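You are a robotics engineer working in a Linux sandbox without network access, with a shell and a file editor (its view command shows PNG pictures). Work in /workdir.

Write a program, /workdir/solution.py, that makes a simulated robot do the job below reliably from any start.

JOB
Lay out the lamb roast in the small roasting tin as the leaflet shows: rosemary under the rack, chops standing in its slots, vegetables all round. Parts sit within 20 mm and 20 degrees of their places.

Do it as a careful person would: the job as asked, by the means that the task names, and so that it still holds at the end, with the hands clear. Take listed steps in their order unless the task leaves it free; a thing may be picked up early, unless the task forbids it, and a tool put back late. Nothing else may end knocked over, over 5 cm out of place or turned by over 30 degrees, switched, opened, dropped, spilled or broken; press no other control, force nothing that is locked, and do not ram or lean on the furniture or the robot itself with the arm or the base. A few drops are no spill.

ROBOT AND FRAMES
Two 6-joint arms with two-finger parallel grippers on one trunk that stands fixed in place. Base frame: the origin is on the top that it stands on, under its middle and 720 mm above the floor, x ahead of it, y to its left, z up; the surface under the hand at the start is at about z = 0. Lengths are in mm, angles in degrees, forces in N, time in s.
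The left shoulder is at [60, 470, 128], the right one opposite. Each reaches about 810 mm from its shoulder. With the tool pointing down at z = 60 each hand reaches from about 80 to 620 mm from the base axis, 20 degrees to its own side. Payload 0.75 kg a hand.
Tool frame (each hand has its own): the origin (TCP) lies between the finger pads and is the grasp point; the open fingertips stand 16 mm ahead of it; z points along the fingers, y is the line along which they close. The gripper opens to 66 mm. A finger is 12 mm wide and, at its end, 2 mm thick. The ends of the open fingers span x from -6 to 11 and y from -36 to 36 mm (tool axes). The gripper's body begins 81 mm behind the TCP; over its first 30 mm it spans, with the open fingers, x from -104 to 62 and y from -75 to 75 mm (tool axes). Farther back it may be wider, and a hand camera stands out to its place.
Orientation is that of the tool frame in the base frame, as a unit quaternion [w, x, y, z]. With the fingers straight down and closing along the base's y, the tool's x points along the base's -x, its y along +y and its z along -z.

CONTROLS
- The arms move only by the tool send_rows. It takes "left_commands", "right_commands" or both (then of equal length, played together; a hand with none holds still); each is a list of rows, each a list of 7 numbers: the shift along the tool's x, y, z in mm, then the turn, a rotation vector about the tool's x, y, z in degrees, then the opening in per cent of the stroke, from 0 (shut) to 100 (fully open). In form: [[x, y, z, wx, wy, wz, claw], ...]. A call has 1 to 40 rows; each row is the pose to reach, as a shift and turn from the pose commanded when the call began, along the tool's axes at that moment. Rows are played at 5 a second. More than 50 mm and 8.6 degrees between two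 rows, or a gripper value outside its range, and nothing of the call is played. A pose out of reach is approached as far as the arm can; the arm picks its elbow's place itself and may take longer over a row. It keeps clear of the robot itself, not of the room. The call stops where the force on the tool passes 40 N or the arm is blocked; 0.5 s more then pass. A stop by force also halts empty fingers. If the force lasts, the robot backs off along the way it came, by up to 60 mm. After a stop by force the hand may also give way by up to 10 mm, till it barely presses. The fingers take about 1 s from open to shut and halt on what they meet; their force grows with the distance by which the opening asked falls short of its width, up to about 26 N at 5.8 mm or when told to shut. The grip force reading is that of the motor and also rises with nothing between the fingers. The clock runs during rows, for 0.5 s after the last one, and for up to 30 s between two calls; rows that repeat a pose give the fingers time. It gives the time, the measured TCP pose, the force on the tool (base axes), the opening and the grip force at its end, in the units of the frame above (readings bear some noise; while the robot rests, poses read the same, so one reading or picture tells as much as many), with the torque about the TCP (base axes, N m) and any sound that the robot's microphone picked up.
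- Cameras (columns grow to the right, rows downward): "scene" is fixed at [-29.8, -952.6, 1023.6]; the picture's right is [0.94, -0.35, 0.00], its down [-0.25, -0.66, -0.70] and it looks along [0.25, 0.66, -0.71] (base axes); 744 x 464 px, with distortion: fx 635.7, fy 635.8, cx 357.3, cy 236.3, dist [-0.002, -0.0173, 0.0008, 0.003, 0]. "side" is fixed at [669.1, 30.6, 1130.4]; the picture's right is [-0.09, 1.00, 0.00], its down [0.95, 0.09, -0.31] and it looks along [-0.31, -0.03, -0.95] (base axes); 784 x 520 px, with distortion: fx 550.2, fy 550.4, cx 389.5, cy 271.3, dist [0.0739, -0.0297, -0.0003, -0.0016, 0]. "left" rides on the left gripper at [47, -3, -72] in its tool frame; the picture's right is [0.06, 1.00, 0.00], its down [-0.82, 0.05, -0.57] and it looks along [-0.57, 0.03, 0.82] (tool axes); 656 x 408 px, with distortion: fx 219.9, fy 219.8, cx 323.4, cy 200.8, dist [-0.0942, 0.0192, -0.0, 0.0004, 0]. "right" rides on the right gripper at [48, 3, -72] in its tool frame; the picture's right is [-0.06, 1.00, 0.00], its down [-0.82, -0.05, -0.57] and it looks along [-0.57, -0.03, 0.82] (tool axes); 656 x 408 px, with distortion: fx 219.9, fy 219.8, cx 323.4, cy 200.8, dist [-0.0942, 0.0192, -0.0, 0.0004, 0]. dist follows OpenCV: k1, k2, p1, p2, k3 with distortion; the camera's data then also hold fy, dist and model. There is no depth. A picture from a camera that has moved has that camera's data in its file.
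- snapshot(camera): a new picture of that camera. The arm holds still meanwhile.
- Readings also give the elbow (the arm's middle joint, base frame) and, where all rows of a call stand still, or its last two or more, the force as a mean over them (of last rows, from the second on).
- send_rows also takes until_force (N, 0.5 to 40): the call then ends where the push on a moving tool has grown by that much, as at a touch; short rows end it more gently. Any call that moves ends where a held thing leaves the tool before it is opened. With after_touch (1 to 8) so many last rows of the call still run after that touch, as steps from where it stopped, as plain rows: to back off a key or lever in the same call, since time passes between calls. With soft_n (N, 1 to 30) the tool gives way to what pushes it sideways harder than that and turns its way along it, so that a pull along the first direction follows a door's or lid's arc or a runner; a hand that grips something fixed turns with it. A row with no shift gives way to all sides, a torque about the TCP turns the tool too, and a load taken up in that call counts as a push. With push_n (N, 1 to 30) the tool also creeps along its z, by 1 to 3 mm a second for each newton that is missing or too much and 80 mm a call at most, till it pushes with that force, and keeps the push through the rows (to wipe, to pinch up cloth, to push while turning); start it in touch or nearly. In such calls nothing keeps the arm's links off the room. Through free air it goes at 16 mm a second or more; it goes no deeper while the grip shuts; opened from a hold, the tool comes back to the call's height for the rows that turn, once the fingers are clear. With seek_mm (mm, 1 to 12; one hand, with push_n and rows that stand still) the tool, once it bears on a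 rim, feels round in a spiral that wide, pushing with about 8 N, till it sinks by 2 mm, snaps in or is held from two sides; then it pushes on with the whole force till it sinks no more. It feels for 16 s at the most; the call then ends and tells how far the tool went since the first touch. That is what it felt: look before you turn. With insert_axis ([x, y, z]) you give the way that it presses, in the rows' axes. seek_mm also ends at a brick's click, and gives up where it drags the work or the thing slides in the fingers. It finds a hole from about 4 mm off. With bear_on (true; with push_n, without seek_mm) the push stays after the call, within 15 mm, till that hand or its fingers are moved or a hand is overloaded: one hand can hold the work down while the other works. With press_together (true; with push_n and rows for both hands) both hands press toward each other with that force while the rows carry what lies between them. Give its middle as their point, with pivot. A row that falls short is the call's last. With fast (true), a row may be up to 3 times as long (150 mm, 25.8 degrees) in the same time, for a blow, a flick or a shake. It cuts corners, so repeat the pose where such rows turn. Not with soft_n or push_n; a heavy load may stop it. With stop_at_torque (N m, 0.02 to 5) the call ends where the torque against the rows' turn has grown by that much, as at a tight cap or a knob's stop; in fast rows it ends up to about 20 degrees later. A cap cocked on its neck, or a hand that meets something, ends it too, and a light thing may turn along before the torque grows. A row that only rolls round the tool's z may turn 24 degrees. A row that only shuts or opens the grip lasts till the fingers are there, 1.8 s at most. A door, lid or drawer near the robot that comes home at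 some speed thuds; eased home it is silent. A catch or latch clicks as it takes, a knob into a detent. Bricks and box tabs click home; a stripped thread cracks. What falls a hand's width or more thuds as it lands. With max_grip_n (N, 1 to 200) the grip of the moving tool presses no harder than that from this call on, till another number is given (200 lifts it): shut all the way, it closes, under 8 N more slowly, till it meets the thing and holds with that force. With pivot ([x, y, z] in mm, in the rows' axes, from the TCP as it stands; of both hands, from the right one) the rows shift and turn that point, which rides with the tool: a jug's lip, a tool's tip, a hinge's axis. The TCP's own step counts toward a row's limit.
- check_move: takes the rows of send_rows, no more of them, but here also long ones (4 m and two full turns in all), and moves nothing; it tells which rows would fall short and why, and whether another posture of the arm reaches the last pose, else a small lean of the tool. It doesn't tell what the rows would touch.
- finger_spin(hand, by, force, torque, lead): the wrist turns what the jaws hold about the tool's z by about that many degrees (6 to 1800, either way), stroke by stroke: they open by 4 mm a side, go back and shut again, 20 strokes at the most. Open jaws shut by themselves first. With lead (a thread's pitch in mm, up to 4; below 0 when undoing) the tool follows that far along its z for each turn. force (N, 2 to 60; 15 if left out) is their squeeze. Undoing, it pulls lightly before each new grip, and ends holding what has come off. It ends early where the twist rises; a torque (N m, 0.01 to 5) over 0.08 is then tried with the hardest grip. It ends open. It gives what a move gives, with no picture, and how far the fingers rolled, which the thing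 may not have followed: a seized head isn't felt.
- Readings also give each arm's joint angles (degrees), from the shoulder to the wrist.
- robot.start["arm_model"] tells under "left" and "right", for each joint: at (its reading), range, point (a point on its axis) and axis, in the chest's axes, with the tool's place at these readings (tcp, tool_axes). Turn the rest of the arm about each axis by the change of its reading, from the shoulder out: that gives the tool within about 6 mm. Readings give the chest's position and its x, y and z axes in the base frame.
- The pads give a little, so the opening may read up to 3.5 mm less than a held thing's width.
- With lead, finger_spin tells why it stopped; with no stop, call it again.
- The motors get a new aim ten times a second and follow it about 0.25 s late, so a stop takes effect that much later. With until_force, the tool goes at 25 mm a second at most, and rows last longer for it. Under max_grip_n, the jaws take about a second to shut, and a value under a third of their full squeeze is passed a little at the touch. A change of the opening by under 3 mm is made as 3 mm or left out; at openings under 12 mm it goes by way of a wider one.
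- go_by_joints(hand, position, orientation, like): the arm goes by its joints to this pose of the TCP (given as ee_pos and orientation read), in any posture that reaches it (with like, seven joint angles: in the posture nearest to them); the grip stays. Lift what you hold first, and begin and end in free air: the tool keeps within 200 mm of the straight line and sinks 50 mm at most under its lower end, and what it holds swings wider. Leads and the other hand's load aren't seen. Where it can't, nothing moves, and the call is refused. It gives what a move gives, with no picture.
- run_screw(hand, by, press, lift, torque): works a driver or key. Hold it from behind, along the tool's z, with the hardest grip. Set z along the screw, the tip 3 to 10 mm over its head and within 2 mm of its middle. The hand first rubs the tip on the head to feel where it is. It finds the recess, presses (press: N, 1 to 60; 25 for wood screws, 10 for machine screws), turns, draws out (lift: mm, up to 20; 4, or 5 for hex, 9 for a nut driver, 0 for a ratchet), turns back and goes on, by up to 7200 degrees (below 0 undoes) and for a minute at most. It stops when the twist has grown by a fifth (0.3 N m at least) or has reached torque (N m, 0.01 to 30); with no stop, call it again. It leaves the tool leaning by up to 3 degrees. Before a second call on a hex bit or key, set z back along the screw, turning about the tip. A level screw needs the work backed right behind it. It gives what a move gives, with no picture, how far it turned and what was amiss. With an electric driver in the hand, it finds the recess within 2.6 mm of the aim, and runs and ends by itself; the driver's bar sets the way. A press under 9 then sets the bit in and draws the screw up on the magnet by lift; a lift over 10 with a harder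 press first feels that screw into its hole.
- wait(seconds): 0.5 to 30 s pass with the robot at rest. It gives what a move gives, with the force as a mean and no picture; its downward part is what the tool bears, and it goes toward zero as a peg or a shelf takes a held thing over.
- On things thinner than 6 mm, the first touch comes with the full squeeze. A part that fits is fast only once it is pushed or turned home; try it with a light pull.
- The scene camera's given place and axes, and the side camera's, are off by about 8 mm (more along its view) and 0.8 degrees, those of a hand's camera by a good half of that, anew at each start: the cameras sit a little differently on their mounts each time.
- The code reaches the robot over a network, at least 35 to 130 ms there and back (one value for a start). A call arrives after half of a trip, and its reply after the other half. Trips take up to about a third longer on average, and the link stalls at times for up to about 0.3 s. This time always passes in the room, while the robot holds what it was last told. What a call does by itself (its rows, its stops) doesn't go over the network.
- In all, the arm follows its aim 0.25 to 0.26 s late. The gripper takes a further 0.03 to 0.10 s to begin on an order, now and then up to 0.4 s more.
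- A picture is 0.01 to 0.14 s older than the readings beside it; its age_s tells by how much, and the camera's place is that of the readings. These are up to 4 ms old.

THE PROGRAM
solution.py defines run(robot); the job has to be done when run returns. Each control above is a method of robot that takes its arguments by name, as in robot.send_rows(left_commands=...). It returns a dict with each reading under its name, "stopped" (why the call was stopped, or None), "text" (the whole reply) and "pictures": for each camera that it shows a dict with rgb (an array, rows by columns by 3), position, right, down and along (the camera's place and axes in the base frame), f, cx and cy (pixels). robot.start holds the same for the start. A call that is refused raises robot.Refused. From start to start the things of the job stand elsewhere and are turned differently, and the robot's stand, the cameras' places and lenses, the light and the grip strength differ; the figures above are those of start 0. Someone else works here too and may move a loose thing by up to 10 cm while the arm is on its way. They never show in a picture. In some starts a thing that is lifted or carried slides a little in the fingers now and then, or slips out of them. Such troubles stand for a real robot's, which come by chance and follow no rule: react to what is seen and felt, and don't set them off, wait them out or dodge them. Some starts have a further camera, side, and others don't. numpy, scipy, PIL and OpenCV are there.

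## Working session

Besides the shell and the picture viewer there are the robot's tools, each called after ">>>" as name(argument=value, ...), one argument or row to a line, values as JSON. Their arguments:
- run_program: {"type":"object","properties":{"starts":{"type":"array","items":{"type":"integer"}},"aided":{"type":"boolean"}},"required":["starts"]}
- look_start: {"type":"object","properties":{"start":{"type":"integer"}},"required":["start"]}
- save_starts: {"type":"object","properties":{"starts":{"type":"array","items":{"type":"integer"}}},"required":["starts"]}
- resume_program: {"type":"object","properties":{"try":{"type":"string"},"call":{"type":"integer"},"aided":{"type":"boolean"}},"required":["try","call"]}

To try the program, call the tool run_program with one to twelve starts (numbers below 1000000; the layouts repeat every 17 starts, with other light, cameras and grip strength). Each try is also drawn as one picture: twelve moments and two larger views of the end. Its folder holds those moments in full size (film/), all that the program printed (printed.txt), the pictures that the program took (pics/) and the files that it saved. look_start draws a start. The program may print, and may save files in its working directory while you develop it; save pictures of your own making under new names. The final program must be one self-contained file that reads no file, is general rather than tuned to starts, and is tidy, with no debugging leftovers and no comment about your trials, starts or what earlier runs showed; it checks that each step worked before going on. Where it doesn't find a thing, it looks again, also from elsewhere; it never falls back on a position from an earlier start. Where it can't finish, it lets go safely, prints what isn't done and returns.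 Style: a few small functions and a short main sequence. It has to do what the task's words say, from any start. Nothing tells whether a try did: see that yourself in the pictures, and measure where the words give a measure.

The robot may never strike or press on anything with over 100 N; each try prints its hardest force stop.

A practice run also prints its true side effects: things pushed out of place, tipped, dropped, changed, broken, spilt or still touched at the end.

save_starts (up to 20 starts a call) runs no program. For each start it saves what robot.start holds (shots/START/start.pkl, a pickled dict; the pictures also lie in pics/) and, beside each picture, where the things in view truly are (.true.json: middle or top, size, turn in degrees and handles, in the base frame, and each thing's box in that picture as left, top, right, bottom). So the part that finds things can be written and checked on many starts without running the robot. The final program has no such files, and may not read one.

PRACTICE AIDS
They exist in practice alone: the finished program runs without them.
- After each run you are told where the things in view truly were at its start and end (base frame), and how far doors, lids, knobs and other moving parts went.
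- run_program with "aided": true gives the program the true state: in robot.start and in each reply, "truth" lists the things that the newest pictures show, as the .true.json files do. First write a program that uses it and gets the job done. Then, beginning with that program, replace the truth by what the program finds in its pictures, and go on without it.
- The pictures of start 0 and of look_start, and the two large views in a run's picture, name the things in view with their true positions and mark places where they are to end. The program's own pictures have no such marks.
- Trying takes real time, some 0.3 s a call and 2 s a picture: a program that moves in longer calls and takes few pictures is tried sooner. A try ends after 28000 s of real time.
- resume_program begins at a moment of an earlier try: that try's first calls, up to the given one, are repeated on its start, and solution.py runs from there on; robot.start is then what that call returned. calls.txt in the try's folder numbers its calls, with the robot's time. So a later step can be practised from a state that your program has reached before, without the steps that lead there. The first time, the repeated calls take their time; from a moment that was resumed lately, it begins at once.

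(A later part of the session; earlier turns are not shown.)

View /workdir/view/a.png

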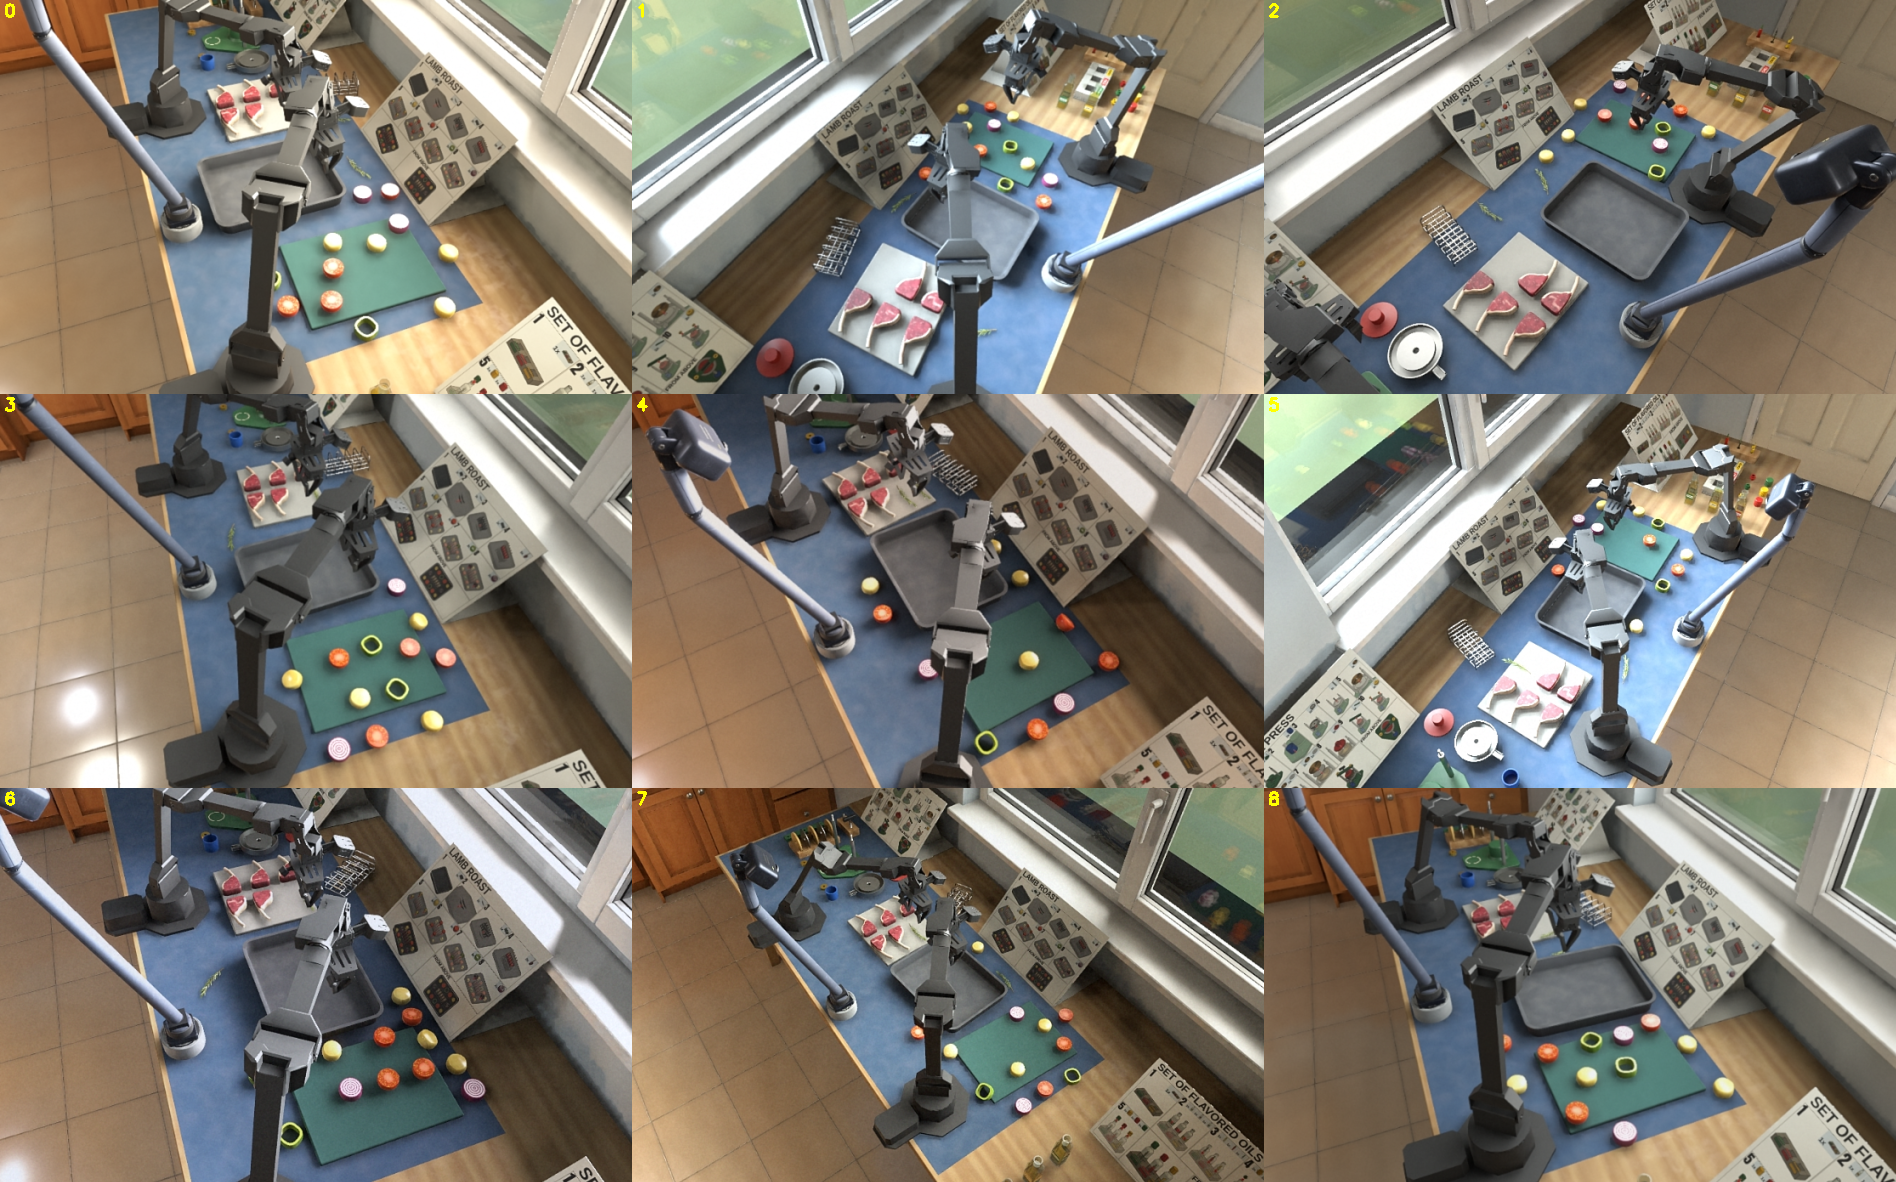

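View /workdir/view/b.png

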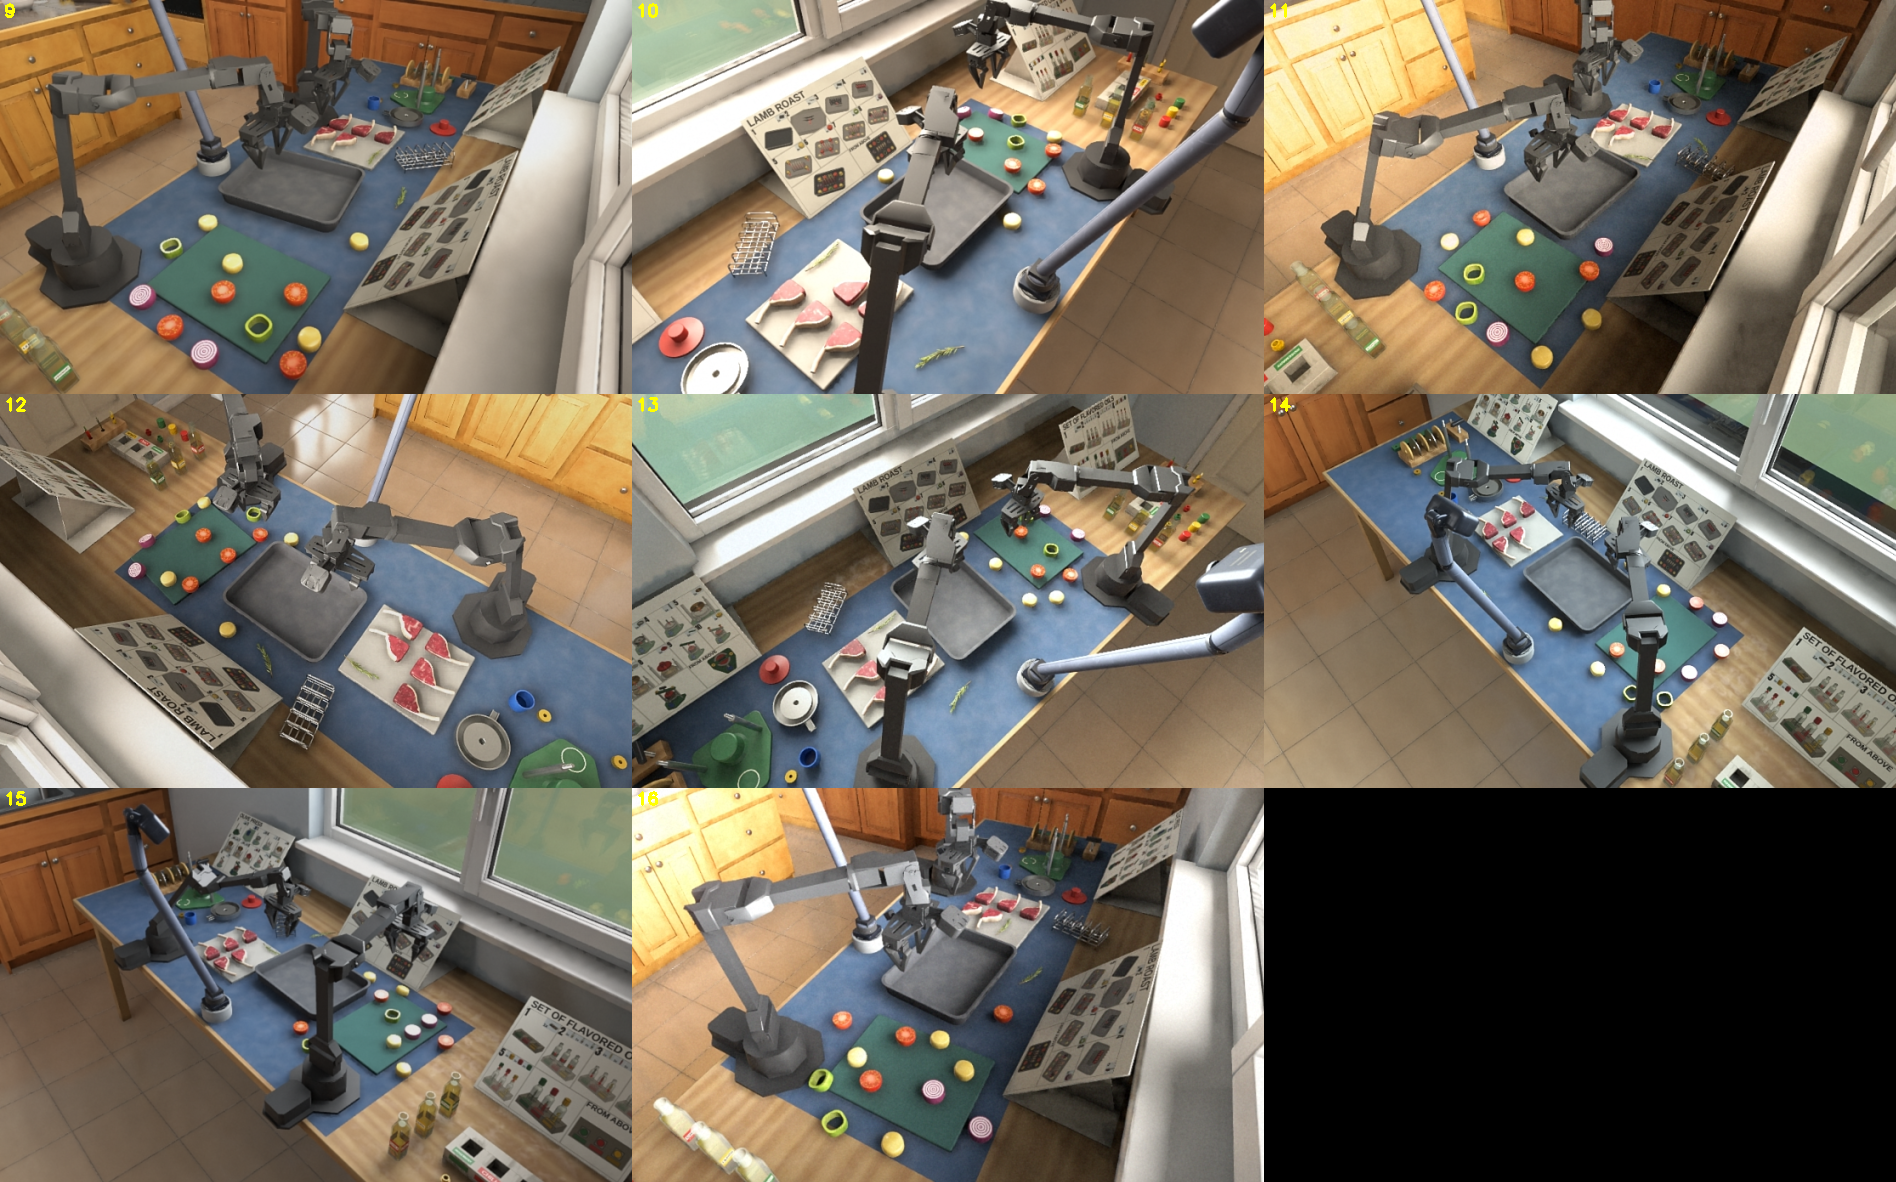

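```bash
cd /workdir; python3 -c "
import json,glob,pickle
for i in range(17):
    S={}
    for f in glob.glob(f'shots/{i}/pics/*.true.json'):
        for t in json.load(open(f))['things']:
            S[(t['name'],tuple(t['centre']))]=t
    d=pickle.load(open(f'shots/{i}/start.pkl','rb'))
    print(i,'L',d['left_ee_pos'],'R',d['right_ee_pos'], list(d['pictures']))
    names={}
    for (n,c),t in S.items(): names.setdefault(n,[]).append((int(c[0]),int(c[1]),int(c[2]),int(t['yaw'])))
    for n in sorted(names):
        if n in('potato round','tomato half'): print('   ',n,[a[:3] for a in names[n]])
        else: print('   ',n,names[n])
" | head -130
```

```text
0 L [323.8, 139.4, 213.6] R [337.3, -102.8, 213.2] ['scene', 'right', 'left', 'side']
    lamb chop [(231, 502, 23, -13), (321, 505, 23, -15), (407, 503, 23, -12), (230, 352, 23, 167), (307, 351, 23, 164)]
    long rosemary sprig [(533, 291, 5, -33), (511, 57, 5, -77)]
    potato round [(433, -231, 24), (333, -192, 24), (588, -310, 12), (499, -442, 12)]
    small roasting tin [(254, 62, 23, 0)]
    tomato half [(301, -270, 26), (262, -353, 26), (171, -325, 14)]
    wire chop rack [(588, 428, 29, 168)]
1 L [349.7, 45.2, 212.4] R [314.3, -275.3, 326.3] ['scene', 'right', 'left', 'side']
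    lamb chop [(251, 372, 23, -7), (340, 384, 23, -9), (426, 392, 23, -6), (265, 223, 23, 173), (342, 230, 23, 170)]
    long rosemary sprig [(126, 267, 5, 48), (525, 19, 5, 77)]
    potato round [(509, -375, 24), (240, -328, 24), (387, -538, 12), (577, -474, 12)]
    small roasting tin [(299, -14, 23, 178)]
    tomato half [(407, -289, 26), (134, -207, 14), (517, -108, 14)]
    wire chop rack [(583, 269, 29, -72)]
2 L [395.6, 470.7, 240.0] R [266.6, -404.4, 245.3] ['scene', 'right', 'left', 'side']
    lamb chop [(208, 199, 23, -15), (298, 198, 23, -17), (383, 194, 23, -14), (201, 49, 23, 165), (278, 45, 23, 162)]
    long rosemary sprig [(539, -25, 5, 177), (480, -211, 5, -31)]
    potato round [(532, -408, 12), (593, -559, 12), (169, -712, 12), (532, -291, 12)]
    small roasting tin [(224, -218, 23, -180)]
    tomato half [(422, -735, 14), (292, -738, 14), (377, -581, 26)]
    wire chop rack [(555, 109, 29, 170)]
3 L [341.9, 86.0, 212.7] R [370.1, -191.0, 213.8] ['scene', 'right', 'left', 'side']
    lamb chop [(235, 385, 23, -13), (325, 387, 23, -15), (411, 385, 23, -12), (233, 235, 23, 167), (310, 234, 23, 164)]
    long rosemary sprig [(125, 154, 5, -104), (431, 234, 17, -90)]
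    potato round [(310, -447, 24), (449, -541, 12), (174, -356, 19), (533, -297, 19)]
    small roasting tin [(298, -58, 23, 3)]
    tomato half [(315, -538, 14), (548, -412, 14), (296, -342, 26)]
    wire chop rack [(570, 363, 29, -1)]
4 L [309.7, 170.1, 274.5] R [339.0, -96.9, 211.8] ['scene', 'right', 'left', 'side']
    lamb chop [(229, 503, 23, -7), (318, 515, 23, -9), (404, 522, 23, -6), (243, 354, 23, 173), (320, 361, 23, 170)]
    long rosemary sprig [(386, 368, 17, -84), (440, 374, 17, -84)]
    potato round [(150, 111, 12), (399, -292, 24), (520, 65, 12), (527, -64, 12)]
    small roasting tin [(337, 73, 23, -91)]
    tomato half [(139, 7, 14), (574, -386, 14), (318, -448, 14)]
    wire chop rack [(556, 376, 29, 102)]
5 L [317.1, 155.4, 253.1] R [379.0, -173.4, 212.1] ['scene', 'right', 'left', 'side']
    lamb chop [(238, 520, 23, -15), (328, 520, 23, -17), (414, 515, 23, -14), (231, 370, 23, 165), (308, 367, 23, 162)]
    long rosemary sprig [(121, 227, 5, -67), (425, 399, 17, 1)]
    potato round [(162, 63, 12), (143, -325, 12), (400, -444, 12), (545, -397, 19)]
    small roasting tin [(340, 60, 23, -90)]
    tomato half [(290, -305, 26), (140, -233, 14), (517, -8, 14)]
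    wire chop rack [(599, 413, 29, -18)]
6 L [374.5, 182.6, 212.1] R [338.9, -95.5, 212.0] ['scene', 'right', 'left', 'side']
    lamb chop [(242, 516, 23, -13), (332, 518, 23, -15), (418, 516, 23, -12), (239, 366, 23, 167), (316, 365, 23, 164)]
    long rosemary sprig [(103, 160, 5, -136), (438, 364, 17, -90)]
    potato round [(543, -56, 12), (317, -155, 24), (540, -198, 20), (575, -277, 12)]
    small roasting tin [(340, 60, 23, -90)]
    tomato half [(490, -272, 26), (535, -129, 17), (405, -270, 26)]
    wire chop rack [(594, 408, 29, 33)]
7 L [347.1, 59.0, 211.4] R [288.8, -203.6, 287.6] ['scene', 'right', 'left', 'side']
    lamb chop [(251, 289, 23, -11), (341, 294, 23, -13), (427, 296, 23, -10), (255, 138, 23, 169), (332, 141, 23, 166)]
    long rosemary sprig [(399, 143, 17, -88), (534, -229, 5, 84)]
    potato round [(200, -359, 19), (331, -533, 24), (508, -458, 24), (544, -51, 12)]
    small roasting tin [(353, -130, 23, -85)]
    tomato half [(154, -241, 14), (358, -631, 14), (507, -550, 26)]
    wire chop rack [(602, 180, 29, 25)]
8 L [339.2, 95.6, 212.6] R [303.7, -180.4, 277.5] ['scene', 'right', 'left', 'side']
    lamb chop [(217, 403, 23, -11), (307, 408, 23, -13), (393, 409, 23, -10), (221, 252, 23, 169), (298, 254, 23, 166)]
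    long rosemary sprig [(417, 198, 17, -174), (379, 103, 5, -162)]
    potato round [(133, -331, 12), (286, -376, 24), (556, -360, 12), (564, -506, 12)]
    small roasting tin [(383, -82, 23, -3)]
    tomato half [(134, -201, 14), (226, -282, 26), (227, -464, 26)]
    wire chop rack [(552, 277, 29, 109)]
9 L [329.3, 125.7, 238.3] R [326.2, -133.5, 213.7] ['scene', 'right', 'left', 'side']
    lamb chop [(206, 461, 23, -13), (296, 463, 23, -15), (382, 461, 23, -12), (205, 310, 23, 167), (282, 310, 23, 164)]
    long rosemary sprig [(550, 160, 5, 99), (403, 310, 17, -90)]
    potato round [(176, -215, 12), (330, -297, 24), (572, -360, 12), (533, -68, 12)]
    small roasting tin [(280, 26, 23, 8)]
    tomato half [(371, -373, 26), (335, -487, 14), (500, -297, 26)]
    wire chop rack [(541, 370, 29, -135)]
10 L [288.1, 7.5, 211.3] R [412.8, -359.8, 240.2] ['scene', 'right', 'left', 'side']
    lamb chop [(241, 392, 23, -10), (331, 399, 23, -12), (417, 401, 23, -9), (247, 242, 23, 170), (324, 245, 23, 167)]
    long rosemary sprig [(77, 253, 5, 63), (445, 251, 17, -87)]
    potato round [(157, -145, 12), (517, -193, 12), (532, -55, 12), (247, -534, 12)]
    small roasting tin [(336, -57, 23, -91)]
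    tomato half [(266, -312, 26), (209, -449, 26), (172, -292, 14)]
    wire chop rack [(598, 338, 29, -48)]
11 L [302.5, 183.0, 294.9] R [340.9, -88.4, 212.9] ['scene', 'right', 'left', 'side']
    lamb chop [(222, 482, 23, -11), (311, 487, 23, -13), (397, 488, 23, -10), (224, 332, 23, 169), (301, 333, 23, 166)]
    long rosemary sprig [(406, 290, 17, -158), (546, 482, 5, 141)]
    potato round [(163, -317, 12), (325, -190, 24), (596, -272, 12), (559, -406, 12)]
    small roasting tin [(311, 49, 23, -96)]
    tomato half [(181, -210, 17), (255, -441, 14), (525, -179, 26)]
    wire chop rack [(595, 367, 29, -8)]
12 L [336.4, 104.4, 250.8] R [300.3, -184.6, 255.5] ['scene', 'right', 'left', 'side']
    lamb chop [(222, 409, 23, -12), (312, 412, 23, -14), (398, 411, 23, -11), (222, 259, 23, 168), (299, 259, 23, 165)]
    long rosemary sprig [(401, 242, 17, 90), (532, 22, 5, -118)]
    potato round [(516, -377, 24), (165, -175, 12), (222, -517, 19), (530, -121, 12)]
    small roasting tin [(342, -24, 23, -90)]
    tomato half [(492, -303, 26), (345, -285, 26), (333, -405, 26)]
    wire chop rack [(580, 197, 29, 11)]
13 L [344.6, 73.3, 240.6] R [346.8, -233.2, 214.8] ['scene', 'right', 'left', 'side']
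    lamb chop [(234, 390, 23, -12), (324, 393, 23, -14), (410, 393, 23, -11), (234, 240, 23, 168), (311, 240, 23, 165)]
    long rosemary sprig [(107, 199, 5, 105), (432, 241, 17, -89)]
    potato round [(534, -197, 12), (140, -266, 12), (191, -189, 12), (368, -207, 12)]
    small roasting tin [(349, 19, 23, -180)]
    tomato half [(167, -366, 14), (246, -284, 26), (405, -370, 26)]
    wire chop rack [(590, 351, 29, 127)]
14 L [371.5, 188.4, 212.6] R [328.1, -128.9, 259.0] ['scene', 'right', 'left', 'side']
    lamb chop [(242, 507, 23, -15), (332, 505, 23, -17), (418, 500, 23, -14), (234, 356, 23, 165), (311, 353, 23, 162)]
    long rosemary sprig [(550, 464, 5, -47), (50, 280, 5, 106)]
    potato round [(140, -224, 12), (518, -160, 24), (151, -9, 12), (526, 4, 12)]
    small roasting tin [(328, 54, 23, -91)]
    tomato half [(225, -223, 26), (276, -350, 26), (475, -447, 14)]
    wire chop rack [(531, 254, 29, -86)]
15 L [288.2, 3.6, 211.5] R [400.0, -430.8, 292.4] ['scene', 'right', 'left', 'side']
    lamb chop [(158, 318, 23, -12), (248, 321, 23, -14), (334, 320, 23, -11), (157, 168, 23, 168), (234, 167, 23, 165)]
    long rosemary sprig [(589, 130, 5, 156), (355, 168, 17, -89)]
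    potato round [(328, -492, 24), (270, -583, 12), (518, -202, 12), (543, -336, 19)]
    small roasting tin [(340, -90, 23, -90)]
    tomato half [(455, -318, 26), (153, -254, 14), (452, -593, 14)]
    wire chop rack [(509, 278, 29, -124)]
16 L [283.4, 51.5, 265.9] R [323.7, -264.0, 266.2] ['scene', 'right', 'left', 'side']
    lamb chop [(243, 424, 23, -19), (333, 416, 23, -21), (418, 405, 23, -18), (226, 274, 23, 161), (302, 265, 23, 158)]
    long rosemary sprig [(515, 85, 5, 69), (363, 266, 17, 85)]
    potato round [(239, -398, 24), (389, -262, 24), (420, -533, 12), (478, -316, 24)]
    small roasting tin [(303, -14, 23, 84)]
    tomato half [(135, -317, 14), (313, -296, 26), (496, -107, 14)]
    wire chop rack [(592, 355, 29, -15)]
```

```bash
cd /workdir; cat > solution.py <<'E'
import numpy as np, pickle, time
from scipy.spatial.transform import Rotation as Rot
def quat(q): return Rot.from_quat([q[1],q[2],q[3],q[0]]).as_matrix()
DOWN=np.diag([-1.,1,-1])
def ori(yaw=0,pitch=0,roll=0):
    return Rot.from_euler('z',yaw,degrees=True).as_matrix()@Rot.from_euler('y',-pitch,degrees=True).as_matrix()@Rot.from_euler('x',roll,degrees=True).as_matrix()@DOWN
class Arm:
    def __init__(s,robot,side):
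        s.r=robot;s.side=side;st=robot.start
        s.p=np.array(st[side+'_ee_pos'],float);s.R=quat(st[side+'_orientation']);s.claw=100
    def go(s,p,R,claw=None,step=40,**kw):
        claw=s.claw if claw is None else claw
        d=s.R.T@(np.array(p,float)-s.p);w=Rot.from_matrix(s.R.T@R).as_rotvec(degrees=True)
        n=int(max(1,np.ceil(np.linalg.norm(d)/step),np.ceil(np.linalg.norm(w)/8)))
        rows=[[*map(float,d*k/n),*map(float,w*k/n),claw] for k in range(1,n+1)]
        t=time.time()
        out=s.r.send_rows(**{s.side+'_commands':rows},**kw)
        s.p=np.array(p,float);s.R=R;s.claw=claw
        e=Rot.from_matrix(quat(out[s.side+'_orientation'])@R.T).as_rotvec(degrees=True)
        print(s.side,np.round(p),'err',np.round(np.array(out[s.side+'_ee_pos'])-p,1),np.round(e,1),'F',out[s.side+'_force'],out['stopped'],list(out['pictures']),out['clock'],round(time.time()-t,2))
        return out
def run(robot):
    print([a for a in dir(robot) if not a.startswith('_')])
    L=Arm(robot,'left');R=Arm(robot,'right')
    log=[]
    def snap(c):
        t=time.time();o=robot.snapshot(camera=c);log.append(o);print('snap',round(time.time()-t,2),o['clock']);return o
    o=R.go([300,-400,260],ori())
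    print(o['text'])
    L.go([450,50,300],ori(0,0));o=snap('left');print(o['text'])
    L.go([550,50,300],ori(0,0));snap('left')
    L.go([600,50,260],ori(0,10));snap('left')
    L.go([600,50,200],ori(0,0));snap('left')
    L.go([600,-30,200],ori(0,0));snap('left')
    L.go([600,130,200],ori(0,0));snap('left')
    L.go([570,130,130],ori(0,10));snap('left')
    L.go([570,30,130],ori(0,10));snap('left')
    L.go([570,-50,130],ori(0,10));snap('left')
    L.go([500,100,260],ori(0,0))
    L.go([400,430,200],ori(0,0));snap('left')
    L.go([540,430,130],ori(0,0));snap('left')
    L.go([300,350,100],ori(0,0));snap('left')
    L.go([300,450,300],ori(0,0));snap('scene');snap('side')
    pickle.dump(log,open('log.pkl','wb'))
E
```

```text
(no output)
```

>>> run_program(
  starts=[0],
  aided=true,
)

```text
start 0: the program crashed; ended at 4 s after 3 calls; force stops 0; side effects: none; picture: runs/003_start0/film.png
truly, at the start (base frame, mm): small roasting tin middle [254.0, 62.0, 23.0], turned 0.0 degrees; long rosemary sprig middle [533.0, 291.0, 5.0], turned -33.0 degrees; long rosemary sprig middle [511.0, 57.0, 5.0], turned -77.0 degrees; wire chop rack middle [588.0, 428.0, 29.0], turned 168.0 degrees; lamb chop middle [231.0, 502.0, 23.0], turned -13.0 degrees; lamb chop middle [321.0, 505.0, 23.0], turned -15.0 degrees; lamb chop middle [407.0, 503.0, 23.0], turned -12.0 degrees; lamb chop middle [230.0, 352.0, 23.0], turned 167.0 degrees; lamb chop middle [307.0, 351.0, 23.0], turned 164.0 degrees; potato round middle [433.0, -231.0, 24.0], turned -164.0 degrees; potato round middle [333.0, -192.0, 24.0], turned -52.0 degrees; potato round middle [588.0, -310.0, 12.0], turned -166.0 degrees; potato round middle [499.0, -442.0, 12.0], turned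 -177.0 degrees; tomato half middle [301.0, -270.0, 26.0], turned -93.0 degrees; tomato half middle [262.0, -353.0, 26.0], turned 82.0 degrees; tomato half middle [171.0, -325.0, 14.0], turned 4.0 degrees
truly, at the end (base frame, mm): small roasting tin middle [254.0, 62.0, 23.0], turned 0.0 degrees; long rosemary sprig middle [533.0, 291.0, 5.0], turned -33.0 degrees; long rosemary sprig middle [511.0, 57.0, 5.0], turned -77.0 degrees; wire chop rack middle [588.0, 428.0, 29.0], turned 168.0 degrees; lamb chop middle [231.0, 502.0, 23.0], turned -13.0 degrees; lamb chop middle [321.0, 505.0, 23.0], turned -15.0 degrees; lamb chop middle [407.0, 503.0, 23.0], turned -12.0 degrees; lamb chop middle [230.0, 352.0, 23.0], turned 167.0 degrees; lamb chop middle [307.0, 351.0, 23.0], turned 164.0 degrees; potato round middle [433.0, -231.0, 24.0], turned -164.0 degrees; potato round middle [333.0, -192.0, 24.0], turned -52.0 degrees; potato round middle [588.0, -310.0, 12.0], turned -166.0 degrees; potato round middle [499.0, -442.0, 12.0], turned -177.0 degrees; tomato half middle [301.0, -270.0, 26.0], turned -93.0 degrees; tomato half middle [262.0, -353.0, 26.0], turned 82.0 degrees; tomato half middle [171.0, -325.0, 14.0], turned 4.0 degrees
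['Refused', 'start']
right [ 300 -400  260] err [ 2.6  0.7 -0.2] [ 0.3 -0.1 -0.2] F [5.8, 1.5, 3.4] None [] 2.2 1.09
clock: 2.2
left_ee_pos: [323.8, 139.4, 213.6]
left_orientation: [-0.005, 0.003, 1.0, 0.007]
left_force: [1.0, -0.4, -0.4]
left_ft_torque: [-0.12, -0.04, 0.0]
left_finger_gap: 66.1
left_grasp_force: 0.0
left_joint angles: [51.4, 13.2, 0.0, 75.6, 0.0, 92.3, 51.1]
left_elbow: [139.0, 371.0, 407.1]
right_ee_pos: [302.6, -399.3, 259.8]
right_orientation: [0.001, 0.002, 1.0, 0.003]
right_force: [5.8, 1.5, 3.4]
right_ft_torque: [0.06, -0.2, -0.01]
right_finger_gap: 66.1
right_grasp_force: 0.1
right_joint angles: [15.9, -20.0, 0.0, 104.4, 0.4, 95.5, 16.1]
right_elbow: [15.1, -483.0, 430.1]
right joints allow a turn about the tool's z of: [160.0, -190.0]
chest position: [0.0, 0.1, 128.0]
chest axes: [[1.0, 0.0, 0.0], [0.0, 1.0, 0.0], [0.0, 0.0, 1.0]]
left [450  50 300] err [-58.6  40.1 -36.6] [ 0.   0.  -0.3] F [-3.9, 4.6, -2.5] None [] 3.5 0.65
Traceback (most recent call last):
  File "solution.py", line 30, in run
    L.go([450,50,300],ori(0,0));o=snap('left');print(o['text'])
                                  ~~~~^^^^^^^^
  File "solution.py", line 27, in snap
    t=time.time();o=robot.snapshot(camera=c);log.append(o);print('snap',round(time.time()-t,2),o['clock']);return o
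                                                                                               ~^^^^^^^^^
KeyError: 'clock'
```

```bash
cd /workdir; cat > dev/kin.py <<'E'
import numpy as np
from scipy.spatial.transform import Rotation as Rot
def quat(q): return Rot.from_quat([q[1],q[2],q[3],q[0]]).as_matrix()
def rx(a): return Rot.from_euler('x',a,degrees=True).as_matrix()
def ry(a): return Rot.from_euler('y',a,degrees=True).as_matrix()
def rz(a): return Rot.from_euler('z',a,degrees=True).as_matrix()
DOWN=np.diag([-1.,1,-1])
SH={'left':np.array([60,470,128.]),'right':np.array([60,-470,128.])}
SG={'left':-1,'right':1}
UP=np.hypot(300,60);BEND=np.degrees(np.arctan2(60,300));FORE=300;HAND=199.7
def ori(yaw=0,pitch=0,roll=0,spin=0):
    return rz(yaw)@ry(-pitch)@rx(roll)@DOWN@rz(spin)
def fk(side,q):
    s=SG[side];q1,q2,_,q4,q5,q6,q7=q
    A=rz(s*q1);e=SH[side]+A@ry(q2+BEND)@[0,0,UP]
    B=A@ry(q2+q4);w=e+B@[0,0,FORE];R=B@rz(s*q5)@ry(q6)@rz(s*q7)
    return w+R[:,2]*HAND,R,e,w
def ik(side,p,R,flip=False):
    s=SG[side];w=np.array(p,float)-R[:,2]*HAND-SH[side];d=np.linalg.norm(w)
    if d>UP+FORE: return None
    phi=np.degrees(np.arctan2(w[1],w[0]));el=np.degrees(np.arctan2(np.hypot(w[0],w[1]),w[2]))
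    a=np.degrees(np.arccos((UP**2+d*d-FORE**2)/(2*UP*d)));b=180-np.degrees(np.arccos((UP**2+FORE**2-d*d)/(2*UP*FORE)))
    q2=el-a-BEND;q4=b+BEND
    M=(rz(phi)@ry(q2+q4)).T@R
    q6=np.degrees(np.arccos(np.clip(M[2,2],-1,1)));q5=np.degrees(np.arctan2(M[1,2],M[0,2]));q7=np.degrees(np.arctan2(M[2,1],-M[2,0]))
    if flip: q6=-q6;q5=(q5+360)%360-180;q7=(q7+360)%360-180
    return np.array([s*phi,q2,0,q4,s*q5,q6,s*q7])
E
python3 -c "
import sys; sys.path.insert(0,'dev')
from kin import *
import pickle
np.set_printoptions(precision=1,suppress=True)
for i in range(0,17,4):
    d=pickle.load(open(f'shots/{i}/start.pkl','rb'))
    for s in ('left','right'):
        p,R,e,w=fk(s,d[s+'_joint angles']);print(p-d[s+'_ee_pos'],e-d[s+'_elbow'],Rot.from_matrix(R.T@quat(d[s+'_orientation'])).as_rotvec(degrees=True),ik(s,p,R)-d[s+'_joint angles'])
print(ik('left',[450-58.6,90.1,263.4],ori()))
for p in ([560,130,150],[570,30,130],[570,-50,130],[600,130,220]):
  for yaw in (0,-20,-40):
    for pit in (20,40,60): print(p,yaw,pit,ik('left',p,ori(yaw,pit)))
"
python3 -c "
import sys; sys.path.insert(0,'dev')
import cv2,json,numpy as np
# leaflet corners by triangulation from start 0
def ray(c,u,v):
    d=np.array(c['right'])*(u-c['cx'])/c['f']+np.array(c['down'])*(v-c['cy'])/c['f']+np.array(c['along']);return np.array(c['position']),d/np.linalg.norm(d)
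c=json.load(open('shots/0/pics/000_side.json'))
for u,v in((276,410),(492,432),(327,428),(432,440)):
    o,d=ray(c,u,v);print(o+d*(0-o[2])/d[2])
"
```

```text
[ 0.1  0.  -0.6] [ 0.2 -0.2 -0.7] [ 0.1 -0.1  0. ] [ 0. -0.  0.  0.  0.  0.  0.]
[0.5 0.1 0. ] [ 0.3  0.7 -0.2] [-0.  -0.1 -0. ] [ 0. -0.  0.  0.  0.  0.  0.]
[ 0.5 -0.4  0.5] [ 0.5 -0.2  0.6] [ 0.  -0.1 -0.1] [ 0. -0.  0. -0. -0.  0.  0.]
[ 0.2  0.2 -0.1] [ 0.6  0.1 -0.4] [ 0.  -0.1  0.1] [ 0. -0.  0. -0. -0.  0.  0.]
[ 0.3 -0.6  0. ] [ 0.3 -0.6 -0.6] [-0.  -0.  -0.1] [-0. -0.  0.  0. -0.  0.  0.]
[ 0.3  0.1 -0. ] [ 0.7  0.1 -0.6] [-0.1 -0.1 -0. ] [ 0.  0.  0. -0.  0.  0. -0.]
[ 0.2 -0.1  0. ] [ 0.6 -0.5 -0.4] [-0.  -0.  -0.1] [ 0.  0.  0. -0.  0.  0.  0.]
[0.1 0.1 0.1] [0.  0.3 0. ] [-0.  -0.2 -0. ] [ 0.  0.  0.  0.  0. -0.  0.]
[-0.1 -0.5 -0.6] [-0.5 -0.3 -0.8] [ 0.  -0.1 -0.1] [ 0. -0.  0.  0. -0. -0.  0.]
[ 0.4  0.4 -0.1] [0.5 0.5 0.3] [-0.  -0.1  0.1] [ 0.  0.  0. -0. -0.  0.  0.]
[ 48.9  42.6   0.   16.4  -0.  121.   48.9]
[560, 130, 150] 0 20 [ 38.2  44.    0.   39.1 -12.4  81.1  38.5]
[560, 130, 150] 0 40 [ 42.5  31.5   0.   68.  -32.6  53.5  55.9]
[560, 130, 150] 0 60 [ 46.1  28.1   0.   84.3 -69.5  41.8  90.8]
[560, 130, 150] -20 20 [36.  40.2  0.  46.2 -5.6 74.4 16.6]
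[560, 130, 150] -20 40 [ 38.   26.7   0.   76.  -17.9  40.1  27.9]
[560, 130, 150] -20 60 [ 39.8  22.4   0.   93.8 -73.2  17.8  82.6]
[560, 130, 150] -40 20 [33.5 39.5  0.  47.3  2.3 73.3 -6.8]
[560, 130, 150] -40 40 [ 32.7  25.9   0.   77.3   7.8  37.3 -11.9]
[560, 130, 150] -40 60 [ 31.9  21.4   0.   95.5  64.3   7.8 -68.2]
[570, 30, 130] 0 20 None
[570, 30, 130] 0 40 [ 49.1  57.9   0.   23.1 -30.6  72.7  51.4]
[570, 30, 130] 0 60 [ 52.5  46.9   0.   54.4 -60.7  52.1  80.7]
[570, 30, 130] -20 20 None
[570, 30, 130] -20 40 [ 45.5  45.4   0.   47.1 -20.5  52.2  33. ]
[570, 30, 130] -20 60 [ 47.6  38.    0.   71.  -61.   27.3  72.7]
[570, 30, 130] -40 20 None
[570, 30, 130] -40 40 [41.  42.3  0.  52.7 -0.9 45.   1.4]
[570, 30, 130] -40 60 [41.1 35.   0.  76.4 -6.1  8.7  6.5]
[570, -50, 130] 0 20 None
[570, -50, 130] 0 40 None
[570, -50, 130] 0 60 None
[570, -50, 130] -20 20 None
[570, -50, 130] -20 40 None
[570, -50, 130] -20 60 [ 53.   54.1   0.   40.7 -47.2  40.   57.6]
[570, -50, 130] -40 20 None
[570, -50, 130] -40 40 None
[570, -50, 130] -40 60 [ 47.3  47.5   0.   53.3 -18.4  20.3  21. ]
[600, 130, 220] 0 20 None
[600, 130, 220] 0 40 [ 39.6  40.    0.   39.7 -25.9  69.5  42. ]
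[600, 130, 220] 0 60 [ 42.8  30.2   0.   67.  -54.7  46.2  69.2]
[600, 130, 220] -20 20 None
[600, 130, 220] -20 40 [ 35.2  33.2   0.   51.6 -11.7  56.7  18.2]
[600, 130, 220] -20 60 [ 36.6  23.9   0.   77.3 -37.   24.4  43. ]
[600, 130, 220] -40 20 None
[600, 130, 220] -40 40 [ 30.2  32.6   0.   52.7   7.6  55.4 -11.8]
[600, 130, 220] -40 60 [ 29.3  23.2   0.   78.3  26.7  20.9 -30.6]
[ 609.76445663 -202.62798631    0.        ]
[611.80365379 228.35556445   0.        ]
[634.608612   -96.76612134   0.        ]
[637.90090589 111.52986782   0.        ]
```

```bash
cd /workdir; cat > dev/probe_head.py <<'E'
import pickle,time
np.set_printoptions(precision=1,suppress=True,linewidth=200)
class Arm:
    def __init__(s,robot,side):
        s.r=robot;s.side=side;st=robot.start
        s.p=np.array(st[side+'_ee_pos'],float);s.R=quat(st[side+'_orientation']);s.claw=100
    def go(s,p,R,claw=None,step=40,n=None,**kw):
        claw=s.claw if claw is None else claw
        d=s.R.T@(np.array(p,float)-s.p);w=Rot.from_matrix(s.R.T@R).as_rotvec(degrees=True)
        n=n or int(max(1,np.ceil(np.linalg.norm(d)/step),np.ceil(np.linalg.norm(w)/8)))
        rows=[[*map(float,d*k/n),*map(float,w*k/n),claw] for k in range(1,n+1)]
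        t=time.time()
        out=s.r.send_rows(**{s.side+'_commands':rows},**kw)
        s.p=np.array(p,float);s.R=R;s.claw=claw
        e=Rot.from_matrix(quat(out[s.side+'_orientation'])@R.T).as_rotvec(degrees=True)
        print(s.side,np.round(p),'err',np.round(np.array(out[s.side+'_ee_pos'])-p,1),np.round(e,1),'F',out[s.side+'_force'],'gap',out[s.side+'_finger_gap'],out['stopped'],out['clock'],round(time.time()-t,2))
        s.out=out
        return out
E
cat dev/kin.py dev/probe_head.py > solution.py; cat >> solution.py <<'E'
def run(robot):
    L=Arm(robot,'left');R=Arm(robot,'right')
    log=[]
    def snap(c,a):
        t=time.time();o=robot.snapshot(camera=c);log.append((a.out,o));print('snap',round(time.time()-t,2),list(o));return o
    o=R.go([300,-400,260],ori())
    L.go([480,180,200],ori(-20,20));o=snap('left',L);print(o['text']);print(L.out['text'])
    L.go([590,130,130],ori(-20,25));snap('left',L)
    L.go([590,130,100],ori(-30,25));snap('left',L)
    L.go([640,130,190],ori(-30,45));snap('left',L)
    L.go([640,50,190],ori(-35,55));snap('left',L)
    L.go([690,130,240],ori(-30,60));snap('left',L)
    L.go([450,300,220],ori(-20,20))
    L.go([540,430,130],ori(0,0));snap('left',L)
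    L.go([300,350,100],ori(0,0));snap('left',L)
    L.go([300,450,300],ori(0,0))
    R.go([480,-200,200],ori(20,20))
    R.go([590,-130,130],ori(25,25));snap('right',R)
    R.go([600,-110,100],ori(30,25));snap('right',R)
    R.go([640,-100,190],ori(30,45));snap('right',R)
    R.go([690,-100,240],ori(30,60));snap('right',R)
    R.go([480,-200,200],ori(20,20))
    R.go([300,-400,260],ori())
    snap('scene',L);snap('side',L)
    pickle.dump(log,open('log.pkl','wb'))
E
```

```text
(no output)
```

>>> run_program(
  starts=[0],
  aided=true,
)

```text
start 0: the program ran to its end; ended at 29 s after 32 calls; force stops 0; side effects: none; picture: runs/004_start0/film.png
truly, at the start (base frame, mm): small roasting tin middle [254.0, 62.0, 23.0], turned 0.0 degrees; long rosemary sprig middle [533.0, 291.0, 5.0], turned -33.0 degrees; long rosemary sprig middle [511.0, 57.0, 5.0], turned -77.0 degrees; wire chop rack middle [588.0, 428.0, 29.0], turned 168.0 degrees; lamb chop middle [231.0, 502.0, 23.0], turned -13.0 degrees; lamb chop middle [321.0, 505.0, 23.0], turned -15.0 degrees; lamb chop middle [407.0, 503.0, 23.0], turned -12.0 degrees; lamb chop middle [230.0, 352.0, 23.0], turned 167.0 degrees; lamb chop middle [307.0, 351.0, 23.0], turned 164.0 degrees; potato round middle [433.0, -231.0, 24.0], turned -164.0 degrees; potato round middle [333.0, -192.0, 24.0], turned -52.0 degrees; potato round middle [588.0, -310.0, 12.0], turned -166.0 degrees; potato round middle [499.0, -442.0, 12.0], turned -177.0 degrees; tomato half middle [301.0, -270.0, 26.0], turned -93.0 degrees; tomato half middle [262.0, -353.0, 26.0], turned 82.0 degrees; tomato half middle [171.0, -325.0, 14.0], turned 4.0 degrees
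truly, at the end (base frame, mm): small roasting tin middle [254.0, 62.0, 23.0], turned 0.0 degrees; long rosemary sprig middle [533.0, 291.0, 5.0], turned -33.0 degrees; long rosemary sprig middle [511.0, 57.0, 5.0], turned -77.0 degrees; wire chop rack middle [588.0, 428.0, 29.0], turned 168.0 degrees; lamb chop middle [231.0, 502.0, 23.0], turned -13.0 degrees; lamb chop middle [321.0, 505.0, 23.0], turned -15.0 degrees; lamb chop middle [407.0, 503.0, 23.0], turned -12.0 degrees; lamb chop middle [230.0, 352.0, 23.0], turned 167.0 degrees; lamb chop middle [307.0, 351.0, 23.0], turned 164.0 degrees; potato round middle [433.0, -231.0, 24.0], turned -164.0 degrees; potato round middle [333.0, -192.0, 24.0], turned -52.0 degrees; potato round middle [588.0, -310.0, 12.0], turned -166.0 degrees; potato round middle [499.0, -442.0, 12.0], turned -177.0 degrees; tomato half middle [301.0, -270.0, 26.0], turned -93.0 degrees; tomato half middle [262.0, -353.0, 26.0], turned 82.0 degrees; tomato half middle [171.0, -325.0, 14.0], turned 4.0 degrees
 128.0]
chest axes: [[1.0, 0.0, 0.0], [0.0, 1.0, 0.0], [0.0, 0.0, 1.0]]
left [590 130 130] err [-3.   1.  -1.5] [-0.3  0.6 -0.1] F [-11.9, 8.7, -2.7] gap 66.1 None 5.3 0.74
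snap 0.67 ['stopped', 'text', 'taken', 'truth', 'pictures']
left [590 130 100] err [ 0.2 -1.   1.7] [-0.1  0.1  0.2] F [3.3, -3.0, 2.9] gap 66.1 None 6.4 0.54
snap 0.47 ['stopped', 'text', 'taken', 'truth', 'pictures']
left [640 130 190] err [ -1.   -0.5 -24.9] [ 0.9  2.5 -0.3] F [3.9, -2.2, -3.3] gap 66.1 None 7.8 0.65
snap 0.53 ['stopped', 'text', 'taken', 'truth', 'pictures']
left [640  50 190] err [-4.5 -2.1 -3.5] [ 0.2  1.  -0.4] F [-12.7, 8.5, -1.3] gap 66.1 None 8.8 0.61
snap 0.48 ['stopped', 'text', 'taken', 'truth', 'pictures']
left [690 130 240] err [  3.6   0.6 -27.1] [0.7 2.4 0.3] F [1.7, -0.6, -4.8] gap 66.1 None 10.1 0.65
snap 0.48 ['stopped', 'text', 'taken', 'truth', 'pictures']
left [450 300 220] err [ 2.9 -4.2 -4.6] [-0.7  0.5 -0.1] F [7.9, -4.7, 2.0] gap 66.1 None 12.4 1.16
left [540 430 130] err [-3.5 -1.5 -2.2] [-1.   0.2  0. ] F [-9.9, 0.5, -1.7] gap 66.1 None 14.0 1.07
snap 0.5 ['stopped', 'text', 'taken', 'truth', 'pictures']
left [300 350 100] err [ 1.3 -1.  -1.3] [-0.5  0.3  0. ] F [6.2, -2.0, -0.3] gap 66.1 None 16.1 1.03
snap 0.52 ['stopped', 'text', 'taken', 'truth', 'pictures']
left [300 450 300] err [-1.5  0.6 -4.2] [-0.7  0.3  0.1] F [-2.6, -0.2, -4.6] gap 66.1 None 18.0 0.98
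right [ 480 -200  200] err [-3.6 -2.5 -0.7] [ 0.3  1.  -0.3] F [-6.9, -4.5, -2.6] gap 66.1 None 20.0 1.28
right [ 590 -130  130] err [-2.7 -0.7  1.2] [-0.1  0.5 -0. ] F [-12.3, -7.4, -3.6] gap 66.1 None 21.4 0.79
snap 0.52 ['stopped', 'text', 'taken', 'truth', 'pictures']
right [ 600 -110  100] err [-3.  -1.7  0.6] [-0.4  0.5 -0.4] F [-11.0, -7.7, -1.0] gap 66.1 None 22.3 0.47
snap 0.45 ['stopped', 'text', 'taken', 'truth', 'pictures']
right [ 640 -100  190] err [ -1.    1.9 -21.2] [-0.8  2.   0.1] F [11.9, 8.3, -0.2] gap 66.1 None 23.7 0.75
snap 0.72 ['stopped', 'text', 'taken', 'truth', 'pictures']
right [ 690 -100  240] err [-1.3 -1.3  0.7] [-0.   0.8 -0.2] F [-9.4, -5.4, -1.1] gap 66.1 None 24.8 0.58
snap 0.53 ['stopped', 'text', 'taken', 'truth', 'pictures']
right [ 480 -200  200] err [ 3.4  1.1 -6.1] [-0.   0.2 -0.1] F [8.2, 6.0, 0.9] gap 66.1 None 26.7 0.96
right [ 300 -400  260] err [ 3.4  0.7 -1. ] [ 0.8 -0.3  0. ] F [5.3, 1.6, 2.3] gap 66.1 None 28.7 1.05
snap 0.65 ['stopped', 'text', 'taken', 'truth', 'pictures']
snap 0.65 ['stopped', 'text', 'taken', 'truth', 'pictures']
```

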